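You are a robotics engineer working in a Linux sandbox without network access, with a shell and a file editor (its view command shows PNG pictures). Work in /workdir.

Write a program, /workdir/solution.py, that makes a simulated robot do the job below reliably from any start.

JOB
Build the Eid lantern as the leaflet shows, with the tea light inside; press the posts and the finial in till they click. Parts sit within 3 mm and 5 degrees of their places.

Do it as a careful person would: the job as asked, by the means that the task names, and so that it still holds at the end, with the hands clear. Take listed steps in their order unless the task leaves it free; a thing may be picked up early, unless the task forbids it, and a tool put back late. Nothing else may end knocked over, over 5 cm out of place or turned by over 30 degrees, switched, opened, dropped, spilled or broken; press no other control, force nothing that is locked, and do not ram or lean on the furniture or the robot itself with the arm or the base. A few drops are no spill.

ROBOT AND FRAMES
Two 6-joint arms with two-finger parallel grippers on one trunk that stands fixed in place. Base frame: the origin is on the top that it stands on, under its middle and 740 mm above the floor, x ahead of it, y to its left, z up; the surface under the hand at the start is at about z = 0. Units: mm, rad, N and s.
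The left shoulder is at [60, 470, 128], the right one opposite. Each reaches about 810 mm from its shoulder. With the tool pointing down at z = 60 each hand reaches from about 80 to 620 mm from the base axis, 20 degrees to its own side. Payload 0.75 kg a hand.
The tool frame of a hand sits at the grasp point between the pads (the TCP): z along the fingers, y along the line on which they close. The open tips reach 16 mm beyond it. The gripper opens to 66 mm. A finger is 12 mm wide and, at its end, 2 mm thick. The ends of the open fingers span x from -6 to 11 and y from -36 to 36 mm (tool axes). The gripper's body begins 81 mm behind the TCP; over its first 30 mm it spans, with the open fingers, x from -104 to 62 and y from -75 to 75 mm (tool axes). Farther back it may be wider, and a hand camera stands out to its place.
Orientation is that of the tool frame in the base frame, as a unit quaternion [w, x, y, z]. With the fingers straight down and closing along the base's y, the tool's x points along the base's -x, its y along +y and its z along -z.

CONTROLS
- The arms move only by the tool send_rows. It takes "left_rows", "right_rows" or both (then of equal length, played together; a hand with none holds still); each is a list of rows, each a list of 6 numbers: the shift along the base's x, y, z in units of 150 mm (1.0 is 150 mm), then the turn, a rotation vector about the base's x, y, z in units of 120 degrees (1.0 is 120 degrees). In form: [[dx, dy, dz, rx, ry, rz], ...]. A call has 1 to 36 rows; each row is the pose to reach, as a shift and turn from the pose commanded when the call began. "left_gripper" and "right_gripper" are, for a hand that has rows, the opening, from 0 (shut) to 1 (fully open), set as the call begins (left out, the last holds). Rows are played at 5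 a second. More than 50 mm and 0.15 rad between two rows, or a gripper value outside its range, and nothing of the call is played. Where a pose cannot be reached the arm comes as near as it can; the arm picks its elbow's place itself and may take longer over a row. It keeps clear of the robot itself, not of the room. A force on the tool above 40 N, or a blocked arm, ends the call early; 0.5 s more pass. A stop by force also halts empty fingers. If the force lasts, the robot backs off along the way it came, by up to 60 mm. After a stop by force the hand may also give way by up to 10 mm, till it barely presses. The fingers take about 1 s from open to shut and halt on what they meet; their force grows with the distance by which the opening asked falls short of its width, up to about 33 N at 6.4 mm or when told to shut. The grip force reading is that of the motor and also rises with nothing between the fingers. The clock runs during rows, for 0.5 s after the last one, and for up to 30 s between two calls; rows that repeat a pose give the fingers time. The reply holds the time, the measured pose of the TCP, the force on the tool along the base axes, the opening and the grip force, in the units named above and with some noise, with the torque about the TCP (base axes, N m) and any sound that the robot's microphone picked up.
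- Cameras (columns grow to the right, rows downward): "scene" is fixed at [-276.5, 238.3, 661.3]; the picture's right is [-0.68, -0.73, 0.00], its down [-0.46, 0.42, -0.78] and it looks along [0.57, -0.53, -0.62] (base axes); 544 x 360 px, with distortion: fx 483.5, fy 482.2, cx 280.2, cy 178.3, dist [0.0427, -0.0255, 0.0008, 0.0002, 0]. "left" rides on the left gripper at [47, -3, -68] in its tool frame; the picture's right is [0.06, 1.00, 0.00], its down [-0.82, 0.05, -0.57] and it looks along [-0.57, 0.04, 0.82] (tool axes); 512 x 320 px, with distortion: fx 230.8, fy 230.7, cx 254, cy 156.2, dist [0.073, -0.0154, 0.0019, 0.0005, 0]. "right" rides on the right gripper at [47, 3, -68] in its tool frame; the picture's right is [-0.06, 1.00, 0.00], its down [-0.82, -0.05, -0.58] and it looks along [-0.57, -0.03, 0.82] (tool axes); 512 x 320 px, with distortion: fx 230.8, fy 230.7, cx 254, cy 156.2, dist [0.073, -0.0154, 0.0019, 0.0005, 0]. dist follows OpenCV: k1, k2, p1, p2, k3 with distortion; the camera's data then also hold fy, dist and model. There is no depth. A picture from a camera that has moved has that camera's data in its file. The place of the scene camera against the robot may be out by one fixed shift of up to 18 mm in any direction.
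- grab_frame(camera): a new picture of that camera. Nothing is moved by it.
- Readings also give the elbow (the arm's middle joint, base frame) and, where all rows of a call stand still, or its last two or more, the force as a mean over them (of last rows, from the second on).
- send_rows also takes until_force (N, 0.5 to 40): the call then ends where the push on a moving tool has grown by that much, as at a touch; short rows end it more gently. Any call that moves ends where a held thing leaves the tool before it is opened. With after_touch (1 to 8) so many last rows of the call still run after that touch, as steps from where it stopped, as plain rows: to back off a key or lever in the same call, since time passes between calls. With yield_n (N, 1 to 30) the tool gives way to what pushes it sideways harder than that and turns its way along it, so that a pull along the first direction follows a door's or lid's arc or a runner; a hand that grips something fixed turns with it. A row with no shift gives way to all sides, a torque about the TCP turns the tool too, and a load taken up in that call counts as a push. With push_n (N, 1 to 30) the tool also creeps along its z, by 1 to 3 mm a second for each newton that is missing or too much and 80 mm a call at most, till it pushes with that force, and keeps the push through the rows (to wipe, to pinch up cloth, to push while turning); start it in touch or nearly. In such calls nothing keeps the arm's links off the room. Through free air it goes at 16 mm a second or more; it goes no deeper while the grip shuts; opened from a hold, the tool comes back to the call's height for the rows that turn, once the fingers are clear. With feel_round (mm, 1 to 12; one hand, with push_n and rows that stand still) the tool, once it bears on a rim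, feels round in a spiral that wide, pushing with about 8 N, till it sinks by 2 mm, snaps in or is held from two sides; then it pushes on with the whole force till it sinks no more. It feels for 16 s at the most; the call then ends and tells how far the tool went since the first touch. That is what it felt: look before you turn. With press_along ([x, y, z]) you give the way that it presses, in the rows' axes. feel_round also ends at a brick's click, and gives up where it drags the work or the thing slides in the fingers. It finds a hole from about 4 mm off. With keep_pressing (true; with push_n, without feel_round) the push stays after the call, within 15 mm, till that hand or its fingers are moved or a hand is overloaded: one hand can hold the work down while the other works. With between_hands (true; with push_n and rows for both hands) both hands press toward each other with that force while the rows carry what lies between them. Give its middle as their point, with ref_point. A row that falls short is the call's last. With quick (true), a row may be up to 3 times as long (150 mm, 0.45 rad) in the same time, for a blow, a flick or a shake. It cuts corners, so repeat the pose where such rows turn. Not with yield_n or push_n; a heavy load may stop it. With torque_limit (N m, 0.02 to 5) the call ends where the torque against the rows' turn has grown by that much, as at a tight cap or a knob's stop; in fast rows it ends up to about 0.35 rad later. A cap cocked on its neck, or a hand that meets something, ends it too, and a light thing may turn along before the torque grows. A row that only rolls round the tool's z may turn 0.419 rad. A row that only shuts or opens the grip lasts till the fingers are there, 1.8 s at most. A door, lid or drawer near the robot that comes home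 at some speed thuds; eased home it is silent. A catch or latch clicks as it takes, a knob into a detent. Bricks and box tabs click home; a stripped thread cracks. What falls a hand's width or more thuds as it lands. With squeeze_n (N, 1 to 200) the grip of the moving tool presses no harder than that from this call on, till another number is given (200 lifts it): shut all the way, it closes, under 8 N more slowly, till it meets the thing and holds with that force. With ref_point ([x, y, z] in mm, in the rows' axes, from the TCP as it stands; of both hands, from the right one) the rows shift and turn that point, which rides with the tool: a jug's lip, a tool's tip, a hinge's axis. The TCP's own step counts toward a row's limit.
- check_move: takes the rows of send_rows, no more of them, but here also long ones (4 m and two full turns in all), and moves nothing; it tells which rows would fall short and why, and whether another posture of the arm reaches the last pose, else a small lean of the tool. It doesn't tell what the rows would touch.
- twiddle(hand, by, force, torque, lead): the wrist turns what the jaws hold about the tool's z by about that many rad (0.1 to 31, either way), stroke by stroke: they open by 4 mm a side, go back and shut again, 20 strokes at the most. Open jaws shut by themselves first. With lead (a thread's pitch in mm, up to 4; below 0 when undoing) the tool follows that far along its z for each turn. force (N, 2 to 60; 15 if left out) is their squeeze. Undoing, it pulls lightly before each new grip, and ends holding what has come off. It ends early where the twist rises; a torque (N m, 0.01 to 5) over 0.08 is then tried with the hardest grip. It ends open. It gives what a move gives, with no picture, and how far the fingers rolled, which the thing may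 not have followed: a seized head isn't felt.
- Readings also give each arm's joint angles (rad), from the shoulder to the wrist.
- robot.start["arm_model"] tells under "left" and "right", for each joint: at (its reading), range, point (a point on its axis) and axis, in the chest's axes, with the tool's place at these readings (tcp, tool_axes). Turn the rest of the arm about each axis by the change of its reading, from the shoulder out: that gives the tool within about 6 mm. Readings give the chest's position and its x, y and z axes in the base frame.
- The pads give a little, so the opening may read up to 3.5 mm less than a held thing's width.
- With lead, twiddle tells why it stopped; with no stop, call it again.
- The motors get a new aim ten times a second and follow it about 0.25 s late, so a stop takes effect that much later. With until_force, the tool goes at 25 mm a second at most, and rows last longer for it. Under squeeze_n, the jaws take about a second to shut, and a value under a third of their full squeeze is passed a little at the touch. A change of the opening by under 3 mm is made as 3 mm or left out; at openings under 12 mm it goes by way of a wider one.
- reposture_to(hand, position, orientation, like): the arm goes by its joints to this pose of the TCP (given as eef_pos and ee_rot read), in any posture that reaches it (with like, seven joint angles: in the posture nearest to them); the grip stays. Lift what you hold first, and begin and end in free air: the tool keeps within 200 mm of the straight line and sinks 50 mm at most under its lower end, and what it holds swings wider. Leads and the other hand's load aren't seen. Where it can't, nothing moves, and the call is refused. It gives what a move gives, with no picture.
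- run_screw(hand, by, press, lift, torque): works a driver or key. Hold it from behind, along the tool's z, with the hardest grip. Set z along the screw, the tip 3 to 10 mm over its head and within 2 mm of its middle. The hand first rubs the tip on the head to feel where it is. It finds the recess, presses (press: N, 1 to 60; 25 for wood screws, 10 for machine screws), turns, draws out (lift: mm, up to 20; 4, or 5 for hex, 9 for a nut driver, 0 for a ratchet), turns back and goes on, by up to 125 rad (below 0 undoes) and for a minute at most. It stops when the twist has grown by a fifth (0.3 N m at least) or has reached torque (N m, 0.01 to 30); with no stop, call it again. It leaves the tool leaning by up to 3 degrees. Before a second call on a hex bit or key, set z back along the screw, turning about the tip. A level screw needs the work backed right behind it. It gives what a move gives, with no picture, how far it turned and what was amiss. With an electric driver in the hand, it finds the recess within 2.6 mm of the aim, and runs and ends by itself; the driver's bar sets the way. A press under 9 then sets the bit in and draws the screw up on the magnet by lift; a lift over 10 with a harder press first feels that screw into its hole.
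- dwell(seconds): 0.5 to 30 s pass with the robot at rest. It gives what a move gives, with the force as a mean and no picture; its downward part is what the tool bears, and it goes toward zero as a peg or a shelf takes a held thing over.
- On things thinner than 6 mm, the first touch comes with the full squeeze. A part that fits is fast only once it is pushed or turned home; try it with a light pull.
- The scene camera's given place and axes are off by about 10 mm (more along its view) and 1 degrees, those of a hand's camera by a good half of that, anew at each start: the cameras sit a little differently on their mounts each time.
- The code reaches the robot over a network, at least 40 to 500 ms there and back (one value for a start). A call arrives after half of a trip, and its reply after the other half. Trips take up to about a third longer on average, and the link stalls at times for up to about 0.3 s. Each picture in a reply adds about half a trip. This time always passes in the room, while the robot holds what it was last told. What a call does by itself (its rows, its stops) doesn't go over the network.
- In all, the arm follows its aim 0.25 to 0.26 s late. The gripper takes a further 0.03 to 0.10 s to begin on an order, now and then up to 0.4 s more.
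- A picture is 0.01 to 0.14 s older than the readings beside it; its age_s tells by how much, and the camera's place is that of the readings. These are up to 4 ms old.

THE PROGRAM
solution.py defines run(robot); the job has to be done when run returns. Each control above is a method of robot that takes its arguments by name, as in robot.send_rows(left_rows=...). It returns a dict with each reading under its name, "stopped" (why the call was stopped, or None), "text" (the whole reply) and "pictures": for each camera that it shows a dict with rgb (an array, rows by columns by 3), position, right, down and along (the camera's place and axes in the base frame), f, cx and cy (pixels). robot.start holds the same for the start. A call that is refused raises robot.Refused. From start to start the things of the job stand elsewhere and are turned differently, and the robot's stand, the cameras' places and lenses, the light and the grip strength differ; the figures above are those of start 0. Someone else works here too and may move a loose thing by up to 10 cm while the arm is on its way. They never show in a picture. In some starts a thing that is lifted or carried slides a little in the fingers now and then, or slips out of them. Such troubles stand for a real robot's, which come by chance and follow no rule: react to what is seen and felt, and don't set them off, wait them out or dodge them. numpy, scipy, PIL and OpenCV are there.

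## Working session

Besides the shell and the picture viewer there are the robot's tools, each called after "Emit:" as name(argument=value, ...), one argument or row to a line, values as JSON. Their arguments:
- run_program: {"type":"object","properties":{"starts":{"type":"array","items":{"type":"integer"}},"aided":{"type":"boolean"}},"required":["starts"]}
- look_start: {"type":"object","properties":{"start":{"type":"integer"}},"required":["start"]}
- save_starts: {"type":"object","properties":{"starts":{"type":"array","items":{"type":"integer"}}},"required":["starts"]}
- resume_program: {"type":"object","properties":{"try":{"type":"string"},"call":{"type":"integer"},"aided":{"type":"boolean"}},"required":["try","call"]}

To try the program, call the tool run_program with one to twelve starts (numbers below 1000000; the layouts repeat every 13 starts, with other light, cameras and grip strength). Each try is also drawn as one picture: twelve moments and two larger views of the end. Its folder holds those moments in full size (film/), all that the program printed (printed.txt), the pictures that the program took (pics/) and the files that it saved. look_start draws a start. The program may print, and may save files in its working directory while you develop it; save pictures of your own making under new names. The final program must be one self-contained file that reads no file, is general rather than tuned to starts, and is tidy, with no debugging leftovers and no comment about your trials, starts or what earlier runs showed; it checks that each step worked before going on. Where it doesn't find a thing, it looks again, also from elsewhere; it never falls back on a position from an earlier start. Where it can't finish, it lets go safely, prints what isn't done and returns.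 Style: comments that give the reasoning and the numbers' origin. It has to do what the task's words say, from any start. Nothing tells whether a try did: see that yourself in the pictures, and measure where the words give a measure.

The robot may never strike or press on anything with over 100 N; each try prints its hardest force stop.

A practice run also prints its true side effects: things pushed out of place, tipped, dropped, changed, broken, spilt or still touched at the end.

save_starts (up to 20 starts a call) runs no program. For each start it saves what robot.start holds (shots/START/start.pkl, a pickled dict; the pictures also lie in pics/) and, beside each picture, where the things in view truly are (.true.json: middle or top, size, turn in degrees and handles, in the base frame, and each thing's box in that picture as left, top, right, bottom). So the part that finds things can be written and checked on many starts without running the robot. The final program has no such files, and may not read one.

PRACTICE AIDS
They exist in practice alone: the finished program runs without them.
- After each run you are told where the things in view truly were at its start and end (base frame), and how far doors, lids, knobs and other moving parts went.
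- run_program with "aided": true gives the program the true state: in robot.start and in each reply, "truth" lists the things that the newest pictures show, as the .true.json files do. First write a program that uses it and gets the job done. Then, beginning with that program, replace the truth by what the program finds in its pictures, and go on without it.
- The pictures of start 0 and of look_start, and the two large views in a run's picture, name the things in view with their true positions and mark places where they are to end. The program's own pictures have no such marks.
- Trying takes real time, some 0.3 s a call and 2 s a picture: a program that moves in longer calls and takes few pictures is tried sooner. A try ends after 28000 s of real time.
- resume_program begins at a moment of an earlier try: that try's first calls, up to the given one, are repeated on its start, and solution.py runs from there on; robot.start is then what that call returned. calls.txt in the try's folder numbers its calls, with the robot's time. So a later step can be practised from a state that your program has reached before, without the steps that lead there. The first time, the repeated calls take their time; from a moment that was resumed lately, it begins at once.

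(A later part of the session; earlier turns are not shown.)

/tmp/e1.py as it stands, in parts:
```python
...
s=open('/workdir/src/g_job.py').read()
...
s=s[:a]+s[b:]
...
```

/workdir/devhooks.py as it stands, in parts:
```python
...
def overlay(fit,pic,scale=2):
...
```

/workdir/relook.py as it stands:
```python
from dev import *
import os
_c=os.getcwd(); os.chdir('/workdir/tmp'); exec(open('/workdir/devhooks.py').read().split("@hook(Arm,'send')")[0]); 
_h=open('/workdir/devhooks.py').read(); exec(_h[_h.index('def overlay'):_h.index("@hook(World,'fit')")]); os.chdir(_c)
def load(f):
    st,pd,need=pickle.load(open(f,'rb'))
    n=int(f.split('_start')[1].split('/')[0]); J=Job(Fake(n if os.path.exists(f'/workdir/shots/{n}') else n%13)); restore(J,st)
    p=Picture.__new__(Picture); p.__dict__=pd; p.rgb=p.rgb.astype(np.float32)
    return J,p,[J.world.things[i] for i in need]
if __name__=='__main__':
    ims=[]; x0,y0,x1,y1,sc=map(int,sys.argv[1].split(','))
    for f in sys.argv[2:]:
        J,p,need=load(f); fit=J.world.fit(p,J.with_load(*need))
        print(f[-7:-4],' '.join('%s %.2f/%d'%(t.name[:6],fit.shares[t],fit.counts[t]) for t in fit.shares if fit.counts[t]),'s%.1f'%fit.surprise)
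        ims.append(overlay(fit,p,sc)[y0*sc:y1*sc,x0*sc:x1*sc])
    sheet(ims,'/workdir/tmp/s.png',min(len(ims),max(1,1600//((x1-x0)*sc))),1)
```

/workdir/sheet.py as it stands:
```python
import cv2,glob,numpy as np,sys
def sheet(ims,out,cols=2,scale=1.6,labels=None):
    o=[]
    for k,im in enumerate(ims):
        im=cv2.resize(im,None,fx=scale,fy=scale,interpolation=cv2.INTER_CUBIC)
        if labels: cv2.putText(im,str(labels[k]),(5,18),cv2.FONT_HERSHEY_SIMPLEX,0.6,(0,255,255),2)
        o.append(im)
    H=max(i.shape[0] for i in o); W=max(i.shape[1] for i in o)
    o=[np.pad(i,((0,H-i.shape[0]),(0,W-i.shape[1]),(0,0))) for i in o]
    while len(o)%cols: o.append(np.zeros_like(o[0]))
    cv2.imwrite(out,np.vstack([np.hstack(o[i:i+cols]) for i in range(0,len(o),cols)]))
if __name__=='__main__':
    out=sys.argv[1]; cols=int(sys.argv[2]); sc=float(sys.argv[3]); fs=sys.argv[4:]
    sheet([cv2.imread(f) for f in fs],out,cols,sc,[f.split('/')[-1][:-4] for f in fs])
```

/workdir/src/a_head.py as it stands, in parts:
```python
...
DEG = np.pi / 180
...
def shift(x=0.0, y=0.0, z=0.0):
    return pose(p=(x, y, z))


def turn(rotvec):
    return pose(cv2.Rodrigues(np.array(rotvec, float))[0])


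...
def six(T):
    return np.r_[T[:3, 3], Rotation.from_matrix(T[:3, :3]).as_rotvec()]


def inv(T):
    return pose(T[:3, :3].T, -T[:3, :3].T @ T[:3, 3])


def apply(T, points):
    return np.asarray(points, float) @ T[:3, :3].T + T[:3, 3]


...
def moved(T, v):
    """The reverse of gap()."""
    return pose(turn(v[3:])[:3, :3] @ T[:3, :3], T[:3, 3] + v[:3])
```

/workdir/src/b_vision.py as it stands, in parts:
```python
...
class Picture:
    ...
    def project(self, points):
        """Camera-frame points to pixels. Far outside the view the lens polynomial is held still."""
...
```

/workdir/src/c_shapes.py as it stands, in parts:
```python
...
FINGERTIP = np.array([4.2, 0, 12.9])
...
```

```bash
cd /workdir && ls runs/039_start28/fit_2[89]* runs/039_start28/fit_3[0-2]*; python3 sheet.py /tmp/s.png 2 0.85 runs/039_start28/fit_{289,291,303,305}.jpg
```

```text
runs/039_start28/fit_281.jpg
runs/039_start28/fit_283.jpg
runs/039_start28/fit_289.jpg
runs/039_start28/fit_291.jpg
runs/039_start28/fit_299.jpg
runs/039_start28/fit_303.jpg
runs/039_start28/fit_305.jpg
runs/039_start28/fit_312.jpg
runs/039_start28/fit_316.jpg
runs/039_start28/fit_318.jpg
runs/039_start28/fit_324.jpg
runs/039_start28/fit_328.jpg
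```

```bash
cd /workdir && python3 sheet.py /tmp/s.png 2 0.95 runs/039_start28/fit_{283,289,312,337}.jpg
```

```text
(no output)
```

View /tmp/s.png

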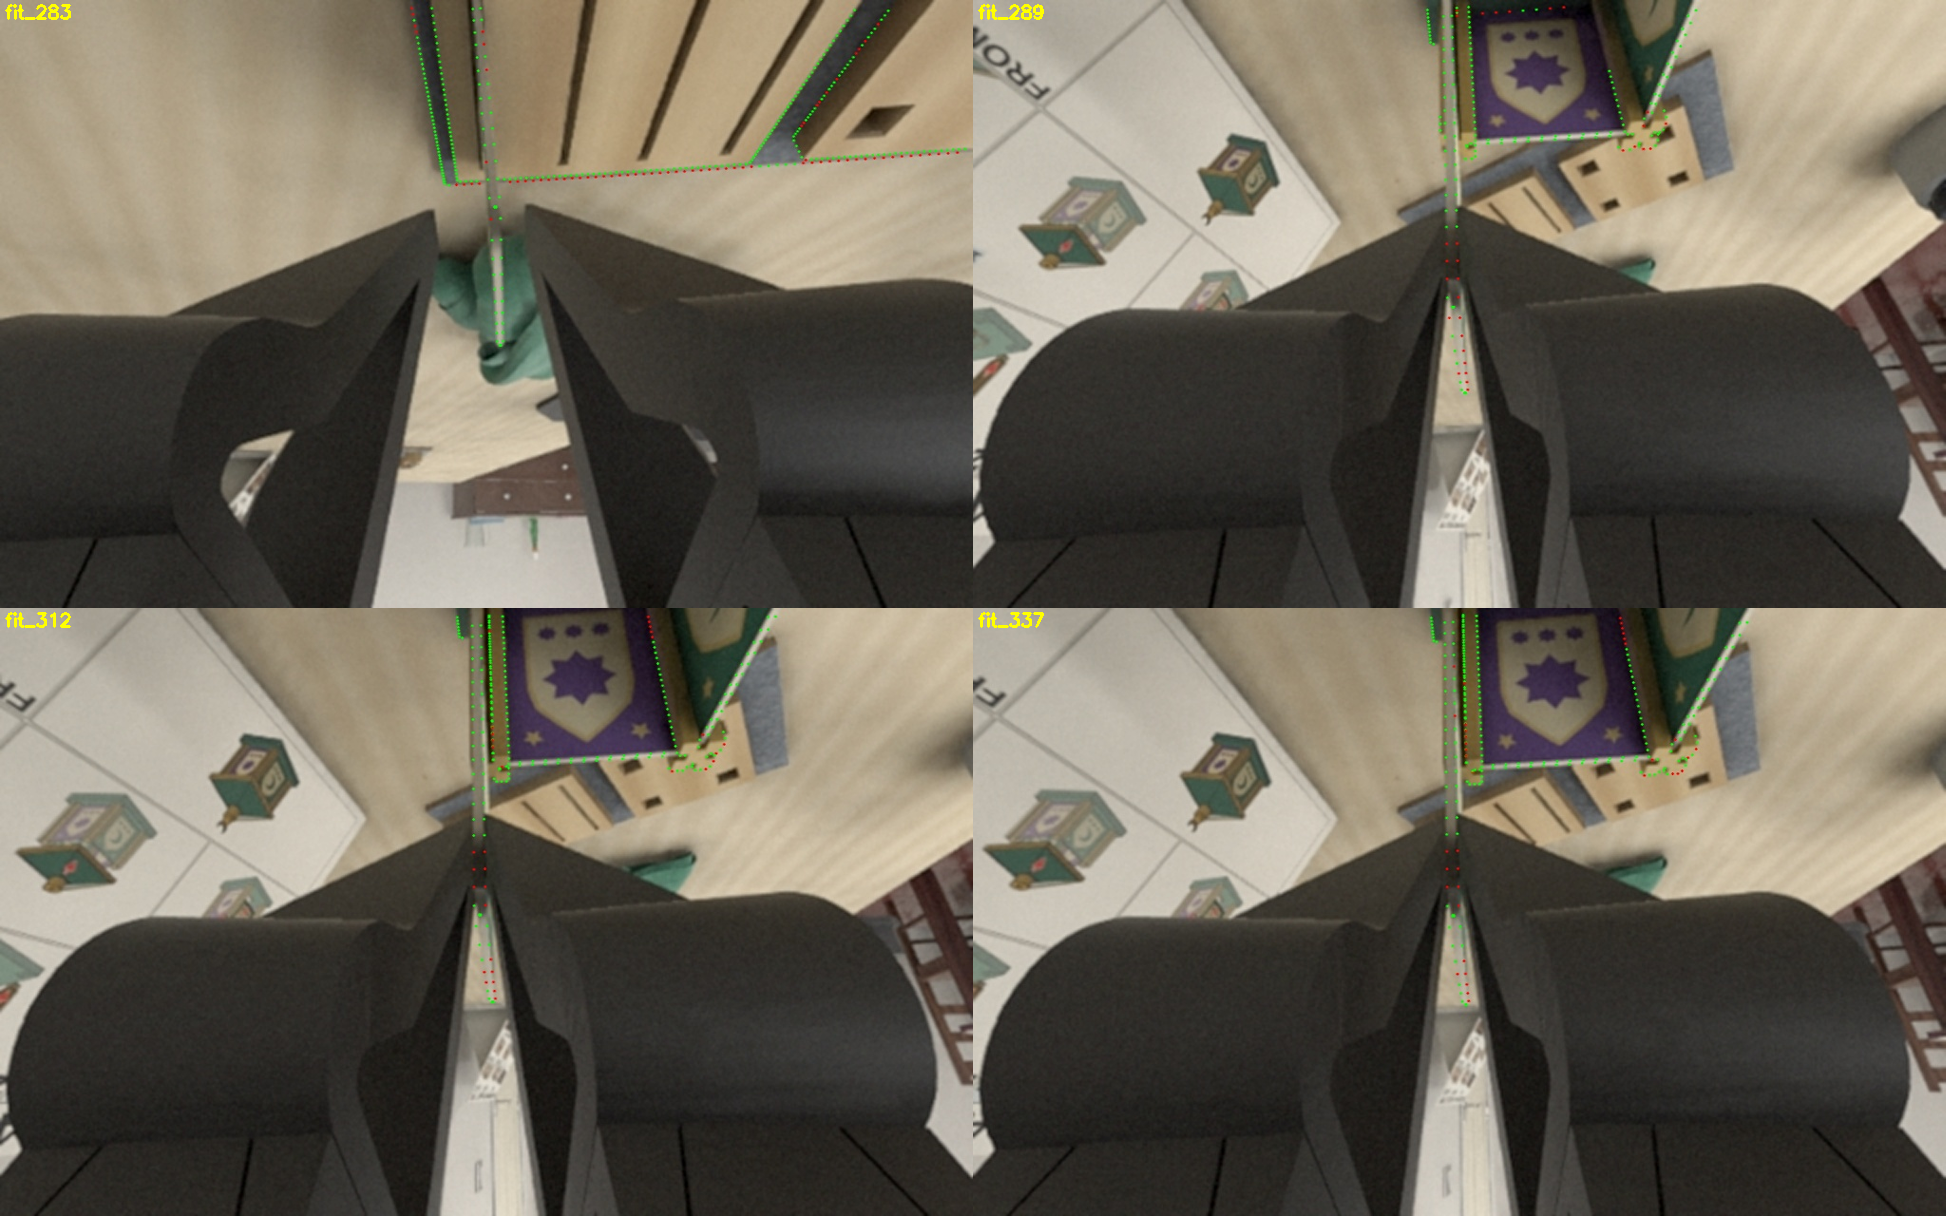

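```bash
cd /workdir && cat > t_p.py <<'E'
from relook import *
ims=[]
for n in sys.argv[2:]:
    J,p,need=load('runs/%s/look_%s.pkl'%(sys.argv[1],n))
    fit=J.world.fit(p,[J.held]); sc=4
    raw=cv2.resize((255*np.clip(p.rgb/255,0,1)**0.75).astype(np.uint8)[:,:,::-1],None,fx=sc,fy=sc,interpolation=cv2.INTER_CUBIC)
    ims+= [raw[0:240*sc,232*sc:280*sc],overlay(fit,p,sc)[0:240*sc,232*sc:280*sc]]
    T=J.held.pose; print(n,six(T)*[1,1,1,57.3,57.3,57.3],'corners px',p.project(apply(inv(J.arm.mount)@T,[(-37.5,0,0),(37.5,0,0),(-37.5,0,97),(37.5,0,97)])).round().tolist())
cv2.imwrite('/tmp/s.png',np.hstack(ims))
E
python3 t_p.py 039_start28 289 337 $(ls runs/039_start28/look_2[5-7]*.pkl | sed 's/.*look_//;s/.pkl//' | sed -n '4,5p'); grep "look" runs/039_start28/log.txt | sed -n '/^25[0-9]/,/^279/p' | cut -c1-200
```

```text
289 [ 20.12   0.34  89.07 172.98   0.11 -49.11] corners px [[255.0, 85.0], [249.0, -20.0], [259.0, 206.0], [252.0, 161.0]]
337 [ 21.4    0.89  86.94 172.8    0.01 -48.72] corners px [[256.0, 85.0], [249.0, -24.0], [259.0, 208.0], [252.0, 161.0]]
256   look base 0.97/65 post 0.96/45 post 0.97/68 post 0.70/23 post 1.00/52 purple 0.44/9 green  0.91/78 purple 0.69/26 tea li 0.64/75 s1.6  grip [ 0.61 -0.23  0.05  0.1   0.01  0.14] -> held [-41.78 
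258   look base 0.93/67 post 0.98/44 post 0.99/76 post 1.00/9 post 0.98/53 purple 0.00/7 green  0.92/78 purple 0.75/28 tea li 0.67/81 s1.4  grip [-0.02 -0.03  0.13  0.01 -0.    0.01] -> held [-42.71  
268   look base 1.00/67 post 0.96/48 post 0.98/92 post 1.00/7 post 0.98/59 purple 0.29/7 green  0.86/70 purple 0.78/32 tea li 0.72/85 s0.8  grip [ 0.21  0.1  -0.06 -0.02  0.11 -0.09] -> held [-42.35  
279   look base 0.67/27 post 0.99/68 post 0.95/76 post 0.00/8 post 0.98/100 purple 0.77/13 green  0.71/31 purple 0.81/57 tea li 0.53/85 s1.0   -> tool [ 354.7 -237.6  153.5]Traceback (most recent call last):
  File "/workdir/t_p.py", line 5, in <module>
    fit=J.world.fit(p,[J.held]); sc=4
  File "/workdir/src/e_world.py", line 60, in fit
    free = list(dict.fromkeys(list(wanted) + [t.root() for t in wanted]))
                                              ^^^^^^
AttributeError: 'NoneType' object has no attribute 'root'
```

View /tmp/s.png

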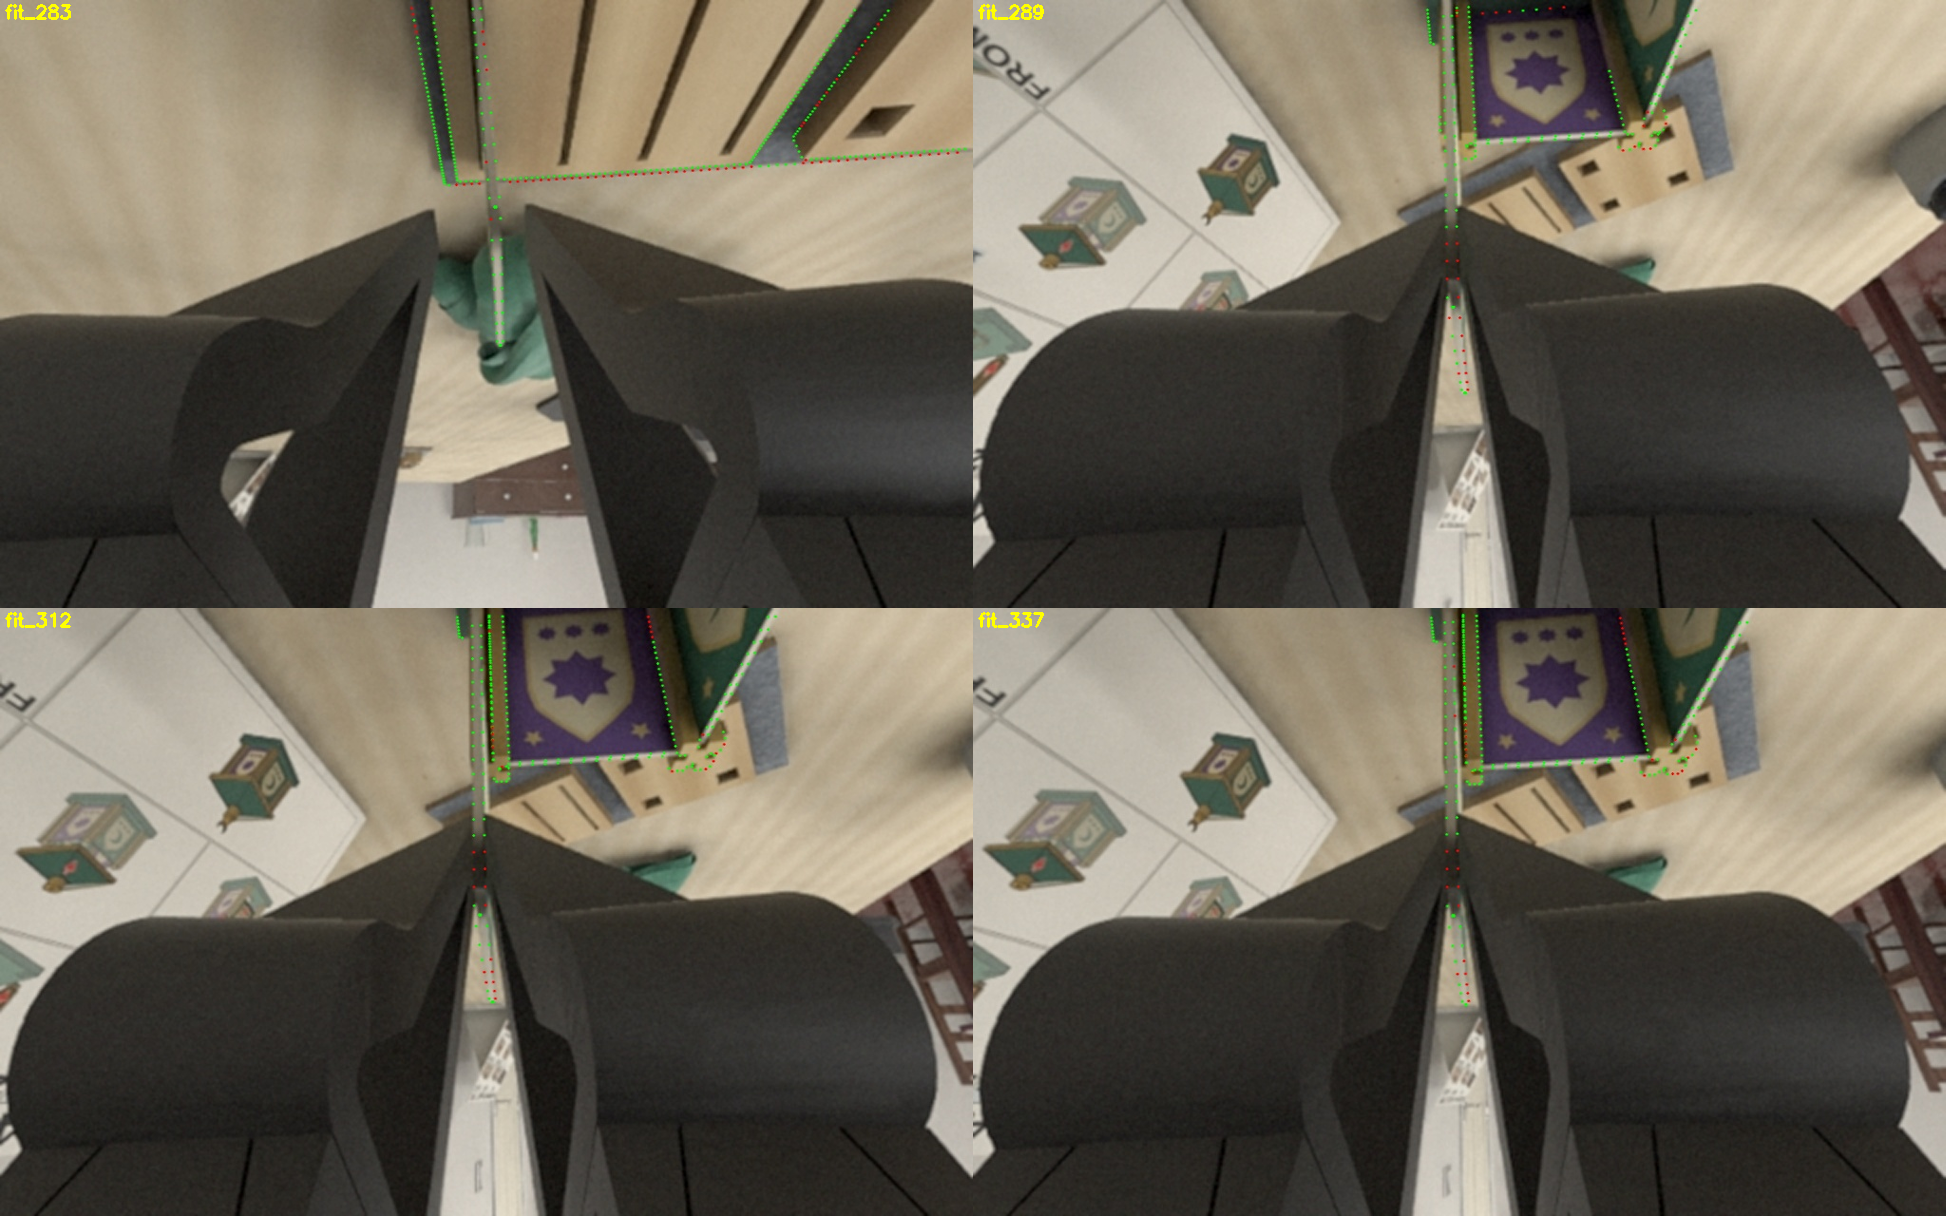

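```bash
cd /workdir && python3 t_p.py 039_start28 289 337 256 268
```

```text
289 [ 20.12   0.34  89.07 172.98   0.11 -49.11] corners px [[255.0, 85.0], [249.0, -20.0], [259.0, 206.0], [252.0, 161.0]]
337 [ 21.4    0.89  86.94 172.8    0.01 -48.72] corners px [[256.0, 85.0], [249.0, -24.0], [259.0, 208.0], [252.0, 161.0]]
256 [ -12.97    0.     88.33 -180.01   -0.     -0.52] corners px [[257.0, 140.0], [252.0, 38.0], [259.0, 243.0], [248.0, 86.0]]
268 [ -12.38   -0.26   88.51 -179.9    -0.24   -0.51] corners px [[256.0, 139.0], [251.0, 37.0], [258.0, 242.0], [248.0, 84.0]]
```

View /tmp/s.png

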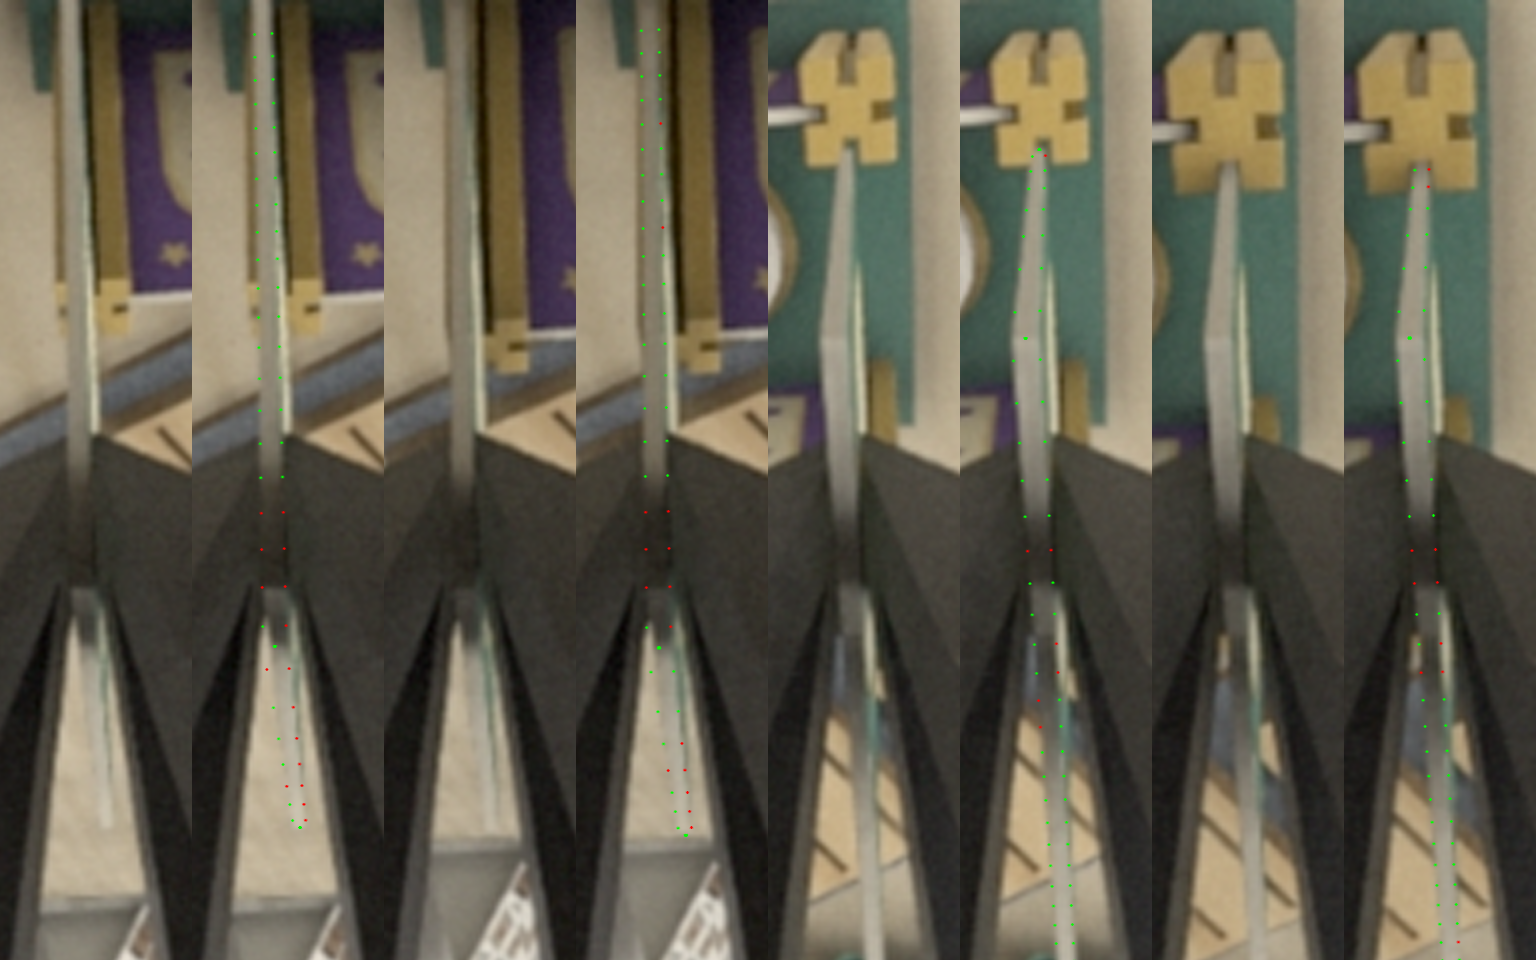

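```bash
cd /workdir && grep -H "!! SLIDE \(post\|purple\|green\|roof\)" runs/0[23]*/log.txt | grep -v 039_start28 | sed -e 's/  */ /g;s/runs.//;s/.log.txt//' | cut -c1-110; sed -n '/^36[0-9]/,/^436/p' runs/039_start28/log.txt | sed -e 's/  */ /g' | grep -v "inch.*F \[[-0-9. ]* -\?[0-2]\.[0-9 ]*\]" | sed 's/look.* grip/look grip/' | cut -c1-150
```

```text
029_start11:249 !! SLIDE green panel [-4.05 -0.51 2.32 0.02 -1.7 0.03]
029_start11:275 !! SLIDE green panel [-3.97 -0.66 3.71 0.1 -1.48 -0.13]
029_start11:289 !! SLIDE green panel [-2.18 0.06 3.71 -0.35 -0.61 0.04]
029_start11:303 !! SLIDE green panel [-0.01 0.23 3.61 -0.36 0.46 0.03]
029_start15:267 !! SLIDE green panel [12.31 -2.32 5.78 1.95 4.8 4.65]
029_start17:178 !! SLIDE purple panel [ 0.18 0.68 -0.87 -0.08 -0.4 -0.89]
029_start17:195 !! SLIDE purple panel [ 0.32 -1.45 -3.08 0.05 -1.56 2.79]
029_start17:227 !! SLIDE purple panel [-0.9 -1.78 7.97 0.24 -0.97 2.2 ]
029_start7:234 !! SLIDE green panel [-1.09 -0.35 2.78 0.05 -0.24 -0.03]
030_start20:157 !! SLIDE purple panel [ 5.63 -0.43 3.68 0.22 3.78 0.1 ]
030_start20:229 !! SLIDE green panel [ 0.37 0.13 -3.17 0.07 -0.31 -0.09]
030_start8:253 !! SLIDE green panel [ 4.63 0.02 2.74 -0.02 3.5 0.02]
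033_start22:162 !! SLIDE purple panel [ 2.31 0.52 1.37 -0.41 1.48 0.22]
033_start30: 95 !! SLIDE post [-0.56 -0.1 2.54 0.13 -0.88 -0.04]
360 466.1 inch held [ 43.82 1.29 118.99] [ 0.56 0.5 -0.08] F [ 0.5 -1.2 4.8] o0.9 
361 467.1 inch held [ 44.61 1.51 118.67] [ 0.59 0.92 -0.1 ] F [-0.5 -1.8 6. ] o0.9 
362 look grip [-0.37 0.57 -0.82 -0.34 -0.44 -0.04] -> held [ 43.64 0.8 119.44] [ 0.29 1.44 -0.09]
363 469.3 relax held [ 42.84 0.33 119.62] [ 0.13 1.53 -0.1 ] F [-1.6 -0.5 -0.4] o0.9 
364 470.5 straight held [ 42.43 0.13 134.37] [0.09 1.36 0.28] F [ 0.1 0. -3. ] o0.9 
365 471.5 travel held [ 43.59 -1.03 139.79] [ 0.21 -0.12 0.08] F [-1.9 -0.6 -1.8] o0.9 
366 !! SLIDE green panel [ 0.74 -0.62 0.47 0.38 0.59 0.03]
366 look grip [ 0.08 0.08 -0.09 -0.05 0.01 -0.04] -> held [ 44.46 -1.21 139.08] [ 0.43 -0.76 -0.26]
367 473.3 straight held [ 42.12 -0.29 126.96] [ 0.1 -0.19 0.15] F [-0.3 0.3 0.9] o0.9 
368 look grip [ 0.35 0.1 -0.4 -0.04 -0.01 0.05] -> held [ 42.17 -0.66 126.85] [ 0.11 -0.23 0.08]
372 478.0 inch held [ 42.47 2.38 119.57] [ 0.1 0.52 -0.69] F [ 1. -1.6 5.8] o0.9 
373 479.0 inch held [ 42.92 0.95 118.76] [ 0.12 0.83 -0.45] F [ 0.1 -1. 7.5] o0.9 
374 look grip [-0.01 0.49 -1.05 -0.24 -0.4 0.07] -> held [ 42.08 0.06 119.85] [-0.1 1.21 -0.47]
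375 481.0 relax held [ 42.15 -0.04 119.74] [-0.22 1.29 -0.45] F [0.4 0. 2. ] o0.9 
376 482.2 straight held [ 41.59 -0.49 134.89] [-0.27 1.1 -0.15] F [-0.5 1.2 -2.3] o0.9 
 !! Trouble the green panel does not go into its place
377 485.1 travel held [ 58.95 264.04 41.55] [ 2.18 0.51 31.02] F [-4.6 -4.2 -2. ] o0.9 
378 !! SLIDE green panel [ 1.13 -0.6 -0.53 0.4 0.54 -0.03]
378 look grip [ 0.07 0. -0.06 -0. 0.03 0.06] -> held [ 59.95 263.59 40.7 ] [ 2.69 0.16 30.74]
379 486.9 straight held [ 59.38 263.59 28.07] [ 2.05 0.32 31.14] F [0.8 0.8 1.2] o0.9 
380 !! SLIDE green panel [ 1.28 0.04 0.19 -0.03 0.93 -0.16]
380 look grip [-0.17 0.1 0.25 -0.09 0.02 -0.1 ] -> held [ 59.86 263.36 27.14] [ 2.41 -0.48 31.32]
382 489.5 inch held [ 60.62 264.46 21.77] [ 2.3 -0.51 30.99] F [-2.2 -2.6 3.5] o0.9 
383 490.5 inch held [ 61.06 265.62 21.74] [ 2.44 -0.33 30.94] F [-0.5 -1.4 4.9] o0.9 
384 491.5 inch held [ 61.33 266.13 21.02] [ 2.09 0.38 30.86] F [ 0.2 -0.8 6.9] o0.9 
385 492.8 push held [ 60.73 262.77 18.54] [ 1.45 0.23 30.72] F [-1.7 -3.1 6.2] o0.9 
386 look grip [-3.88 -0.2 0.44 0.09 -2.24 -0.06] -> held [ 59.32 266.19 20.03] [ 1.01 2.45 30.78]
387 494.6 relax held [ 59.97 266.36 20.18] [ 1.05 2.6 30.71] F [2.8 3.1 1.4] o0.9 
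388 495.8 straight held [ 58.98 266.08 34.8 ] [ 0.87 2.55 30.97] F [-0.2 -0.4 -1. ] o0.9 
389 496.8 travel held [ 59.97 265.47 45.89] [ 2.37 0.84 30.8 ] F [-1.3 -0.9 -1.5] o0.9 
390 !! SLIDE green panel [-0.8 0.05 -0.06 -0.03 -0.42 0.38]
390 look grip [ 0.58 0.04 -0.55 0. 0.11 0.06] -> held [ 59.77 265.56 46.67] [ 2.13 1.23 30.44]
391 498.7 straight held [ 59.97 263.6 25.82] [ 2.18 0.51 30.91] F [1. 0.7 0.5] o0.9 
392 look grip [-0.68 0.05 0.16 -0.05 -0.47 -0.2 ] -> held [ 59.84 264.77 26.22] [ 2.04 1.01 31.07]
394 501.2 inch held [ 59.91 265.23 22.11] [ 2.09 1. 31.11] F [1.9 0.1 4.1] o0.9 
395 502.2 inch held [ 60.57 265.58 22.25] [ 2.12 1.08 30.93] F [ 1.8 -1.3 6.6] o0.9 
396 503.2 inch held [ 60.8 266.06 22.19] [ 2.2 1.17 30.91] F [ 1.1 -1.9 5.6] o0.9 
397 504.2 inch held [ 61.25 267.02 21.78] [ 2.36 1.36 30.96] F [ 1. -1.8 7.7] o0.9 
398 505.6 push held [ 60.1 265.81 21.32] [ 1.99 1.26 31.15] F [-1.4 -2.3 6.7] o0.9 
399 !! SLIDE green panel [4.74 0.07 4.81 0.01 1.28 0.33]
399 look grip [ 0.03 0.04 0.06 -0.03 0.03 0.1 ] -> held [ 61.1 264.67 14.82] [ 2.11 0.01 30.68]
400 507.2 relax held [ 61.79 265.02 14.21] [ 1.91 0.31 30.36] F [2.5 2.1 3.2] o0.9 
401 508.8 grip held [ 62.6 264.44 13.75] [ 2.09 0.17 30.33] F [2.7 2.4 0.8] o15.9 
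402 510.5 rise tool [438.1 8.5 146.3] F [-4.8 -3.7 -1.7] o15.9 
403 511.6 travel tool [442.9 6.8 153.5] F [-2.2 -1.8 -0.1] o19.8 
404 look rack 0.83/224 green 0.80/46 s5.8 -> tool [443.4 6.8 153.4]
405 513.0 straight tool [440.9 10.3 124.3] F [-4.7 -4.3 -0.5] o19.8 
406 look rack 0.77/270 green 0.66/58 s2.3 -> tool [440.9 10.6 124.5]
407 514.2 straight tool [439.4 9.5 109.9] F [4.4 3.3 0.4] o19.8 
410 517.8 grip tool [439.7 7. 106.3] F [3.5 3.5 0. ] o0.9 
411 519.6 straight held [ 59.32 265.97 35.57] [-0.41 1.44 31.71] F [-3.8 -3.6 -1.2] o0.9 
412 522.6 travel held [ 40.99 -1.24 140.04] [-0.19 -0.14 0.09] F [2.4 0.4 0.7] o0.9 
413 !! SLIDE green panel [14.4 0.54 11.42 -0.26 3.35 0.14]
413 look grip [ 0.36 0.29 -0.38 -0.21 0.1 0.08] -> held [ 39.98 -8.8 123.38] [-0.57 -3.65 0.16]
414 524.6 straight held [ 41.14 -0.26 127.32] [-0.08 0.21 0.25] F [1.9 1.2 1. ] o0.9 
415 look grip [ 0.44 0.27 -0.26 -0.18 0.12 -0.03] -> held [ 41.35 -0.99 127.29] [-0.15 0.03 0.32]
428 !! SLIDE green panel [ 0.82 -0.87 -0.99 0.56 0.63 -0.17]
428 look grip [-0.34 1.72 0.75 -0.76 -1.27 0.3 ] -> held [ 41.64 -0.93 104.6 ] [ 0.38 1.02 -0.49]
429 539.1 inch held [42.46 2.1 95.16] [ 0.71 1.72 -0.44] F [-1. -1.9 6.1] o0.9 
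430 540.7 inch held [42.3 0.92 81.88] [0.89 1.97 0.06] F [ 0.2 -1.4 6.5] o0.9 
431 542.2 inch held [43.91 -1.77 70.57] [ 1.09 2.29 -0.22] F [-1.4 -4.1 12.4] o0.9 
432 543.4 relax held [43.28 -1.98 70.53] [ 1.02 2.21 -0.2 ] F [-0.6 -2.4 1. ] o0.9 
!! MOVED battery tea light [ 327. -212. 43.] -> [ 326. -216. 36.] yaw -69.0 tilt 0
433 545.0 grip held [43.19 -2.49 70.56] [1.02 2.09 0.06] F [-0.5 -0.2 -0.8] o15.9 
434 546.8 rise tool [ 369. -257.9 224.4] F [-0.1 -0.1 -1.3] o15.9 
435 549.1 travel tool [ 442.1 -245.7 152.8] F [-2.5 -2.1 -0.4] o15.9 
436 look post 0.93/14 post 0.66/106 purple 0.00/2 green 0.00/11 s1.5 MISSING ['green panel'] -> tool [ 441.9 -245.7 152.8]
```

```bash
cd /workdir && cat > t_p2.py <<'E'
from relook import *
J,p,need=load('runs/039_start28/look_289.pkl')
T=J.held.pose; T0=moved(T,-np.array([4.97,0.34,-5.7,-0.18*DEG,3.96*DEG,0.11*DEG]))
C=[(-37.5,0,0),(37.5,0,0),(-37.5,0,97),(37.5,0,97)]
px=lambda T:p.project(apply(inv(J.arm.mount)@T,C))[:,1].round(1)
print('initial',px(T0),'accepted',px(T),'tip in panel',apply(inv(T0),FINGERTIP))
down=-T0[:3,2]
for th in (0,1,2,3,4,5,6,-2,-4):
    best=None
    for d in np.arange(-8,14,0.1):
        U=shift(*down*d)@shift(*FINGERTIP)@turn(Y*th*DEG)@shift(*-FINGERTIP)@T0
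        e=abs(px(U)[2]-206.5)
        if best is None or e<best[0]: best=(e,d,U)
    e,d,U=best; rel=inv(T)@U
    print('theta',th,'drop %.1f'%d,px(U),'bottom corners in believed frame',apply(rel,C[:2])[:,[0,2]].round(1).tolist())
E
python3 t_p2.py; grep -h "tool\|held" runs/030_start20/log.txt | sed -n '/^15[5-9]/,/^170/p' | sed 's/look.* grip/look grip/' | cut -c1-140 | head -14
```

```text
initial [ 91.7 -10.  206.7 148.5] accepted [ 85.4 -19.7 206.4 161.1] tip in panel [28.42  0.   77.55]
theta 0 drop 0.1 [ 91.6 -10.1 206.6 148.2] bottom corners in believed frame [[-44.6, 0.3], [30.2, -4.9]]
theta 1 drop -0.9 [ 90.3 -11.7 206.5 151.6] bottom corners in believed frame [[-43.3, 0.0], [31.6, -3.9]]
theta 2 drop -2.0 [ 89.1 -13.2 206.5 155.2] bottom corners in believed frame [[-41.9, -0.1], [33.0, -2.7]]
theta 3 drop -3.1 [ 87.8 -14.8 206.6 158.8] bottom corners in believed frame [[-40.5, -0.2], [34.5, -1.4]]
theta 4 drop -4.2 [ 86.6 -16.3 206.6 162.4] bottom corners in believed frame [[-39.1, -0.2], [35.9, -0.2]]
theta 5 drop -5.3 [ 85.3 -17.9 206.6 166. ] bottom corners in believed frame [[-37.7, -0.3], [37.3, 1.1]]
theta 6 drop -6.4 [ 84.  -19.5 206.5 169.7] bottom corners in believed frame [[-36.2, -0.3], [38.8, 2.4]]
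theta -2 drop 2.2 [ 94.1  -7.  206.6 141.3] bottom corners in believed frame [[-47.3, 0.7], [27.3, -7.1]]
theta -4 drop 4.3 [ 96.6  -3.9 206.5 134.5] bottom corners in believed frame [[-49.8, 1.2], [24.4, -9.2]]
155  246.5 straight held [124.81 226.41  30.19] [-0.25 -0.2  36.29] F [-0.2  0.4 -1.7] o0.8  
156  252.4 travel   held [-41.33   1.71 139.64] [-0.13 -0.17  0.  ] F [1.7 1.3 1.7] o0.8  
157   look grip [ 0.   -0.09 -0.02  0.06  0.    0.04] -> held [-43.63   8.44 136.43] [ 0.26 -4.04 -0.19]
158  254.5 straight held [-42.32   1.42 127.33] [-0.22 -0.19  0.18] F [2.  1.3 2. ] o0.8  
159   look grip [-0.15 -0.04  0.07  0.02 -0.07 -0.  ] -> held [-42.41   1.68 127.59] [-0.33 -0.23  0.15]
160  256.4 inch     held [-40.78   0.15 126.04] [-0.6  -0.07  0.2 ] F [1.  1.8 0.8] o0.8  
161  257.5 inch     held [-41.06   0.04 123.13] [-0.59 -0.07  0.21] F [1.  1.8 0.6] o0.8  
162  258.6 inch     held [-40.85  -0.05 121.63] [-0.6  -0.07  0.22] F [0.9 0.1 1.6] o0.8  
163  259.6 inch     held [-41.86   0.2  119.32] [-0.45 -0.14  0.23] F [1.7 2.3 0.4] o0.8  
164  260.6 inch     held [-42.05   0.29 116.62] [-0.45 -0.14  0.24] F [1.6 2.4 1.1] o0.8  
165  261.7 inch     held [-42.07   0.01 114.02] [-0.45 -0.15  0.25] F [1.6 1.3 1.5] o0.8  
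166  262.7 inch     held [-41.69  -0.25 111.83] [-0.59 -0.08  0.26] F [1.2 1.6 1.5] o0.8  
167  263.8 inch     held [-41.77  -0.02 110.01] [-0.7  -0.11  0.28] F [2.2 1.9 1.6] o0.8  
168  264.8 inch     held [-41.9   -0.01 107.91] [-0.7  -0.12  0.28] F [1.1 1.4 1.3] o0.8  
```

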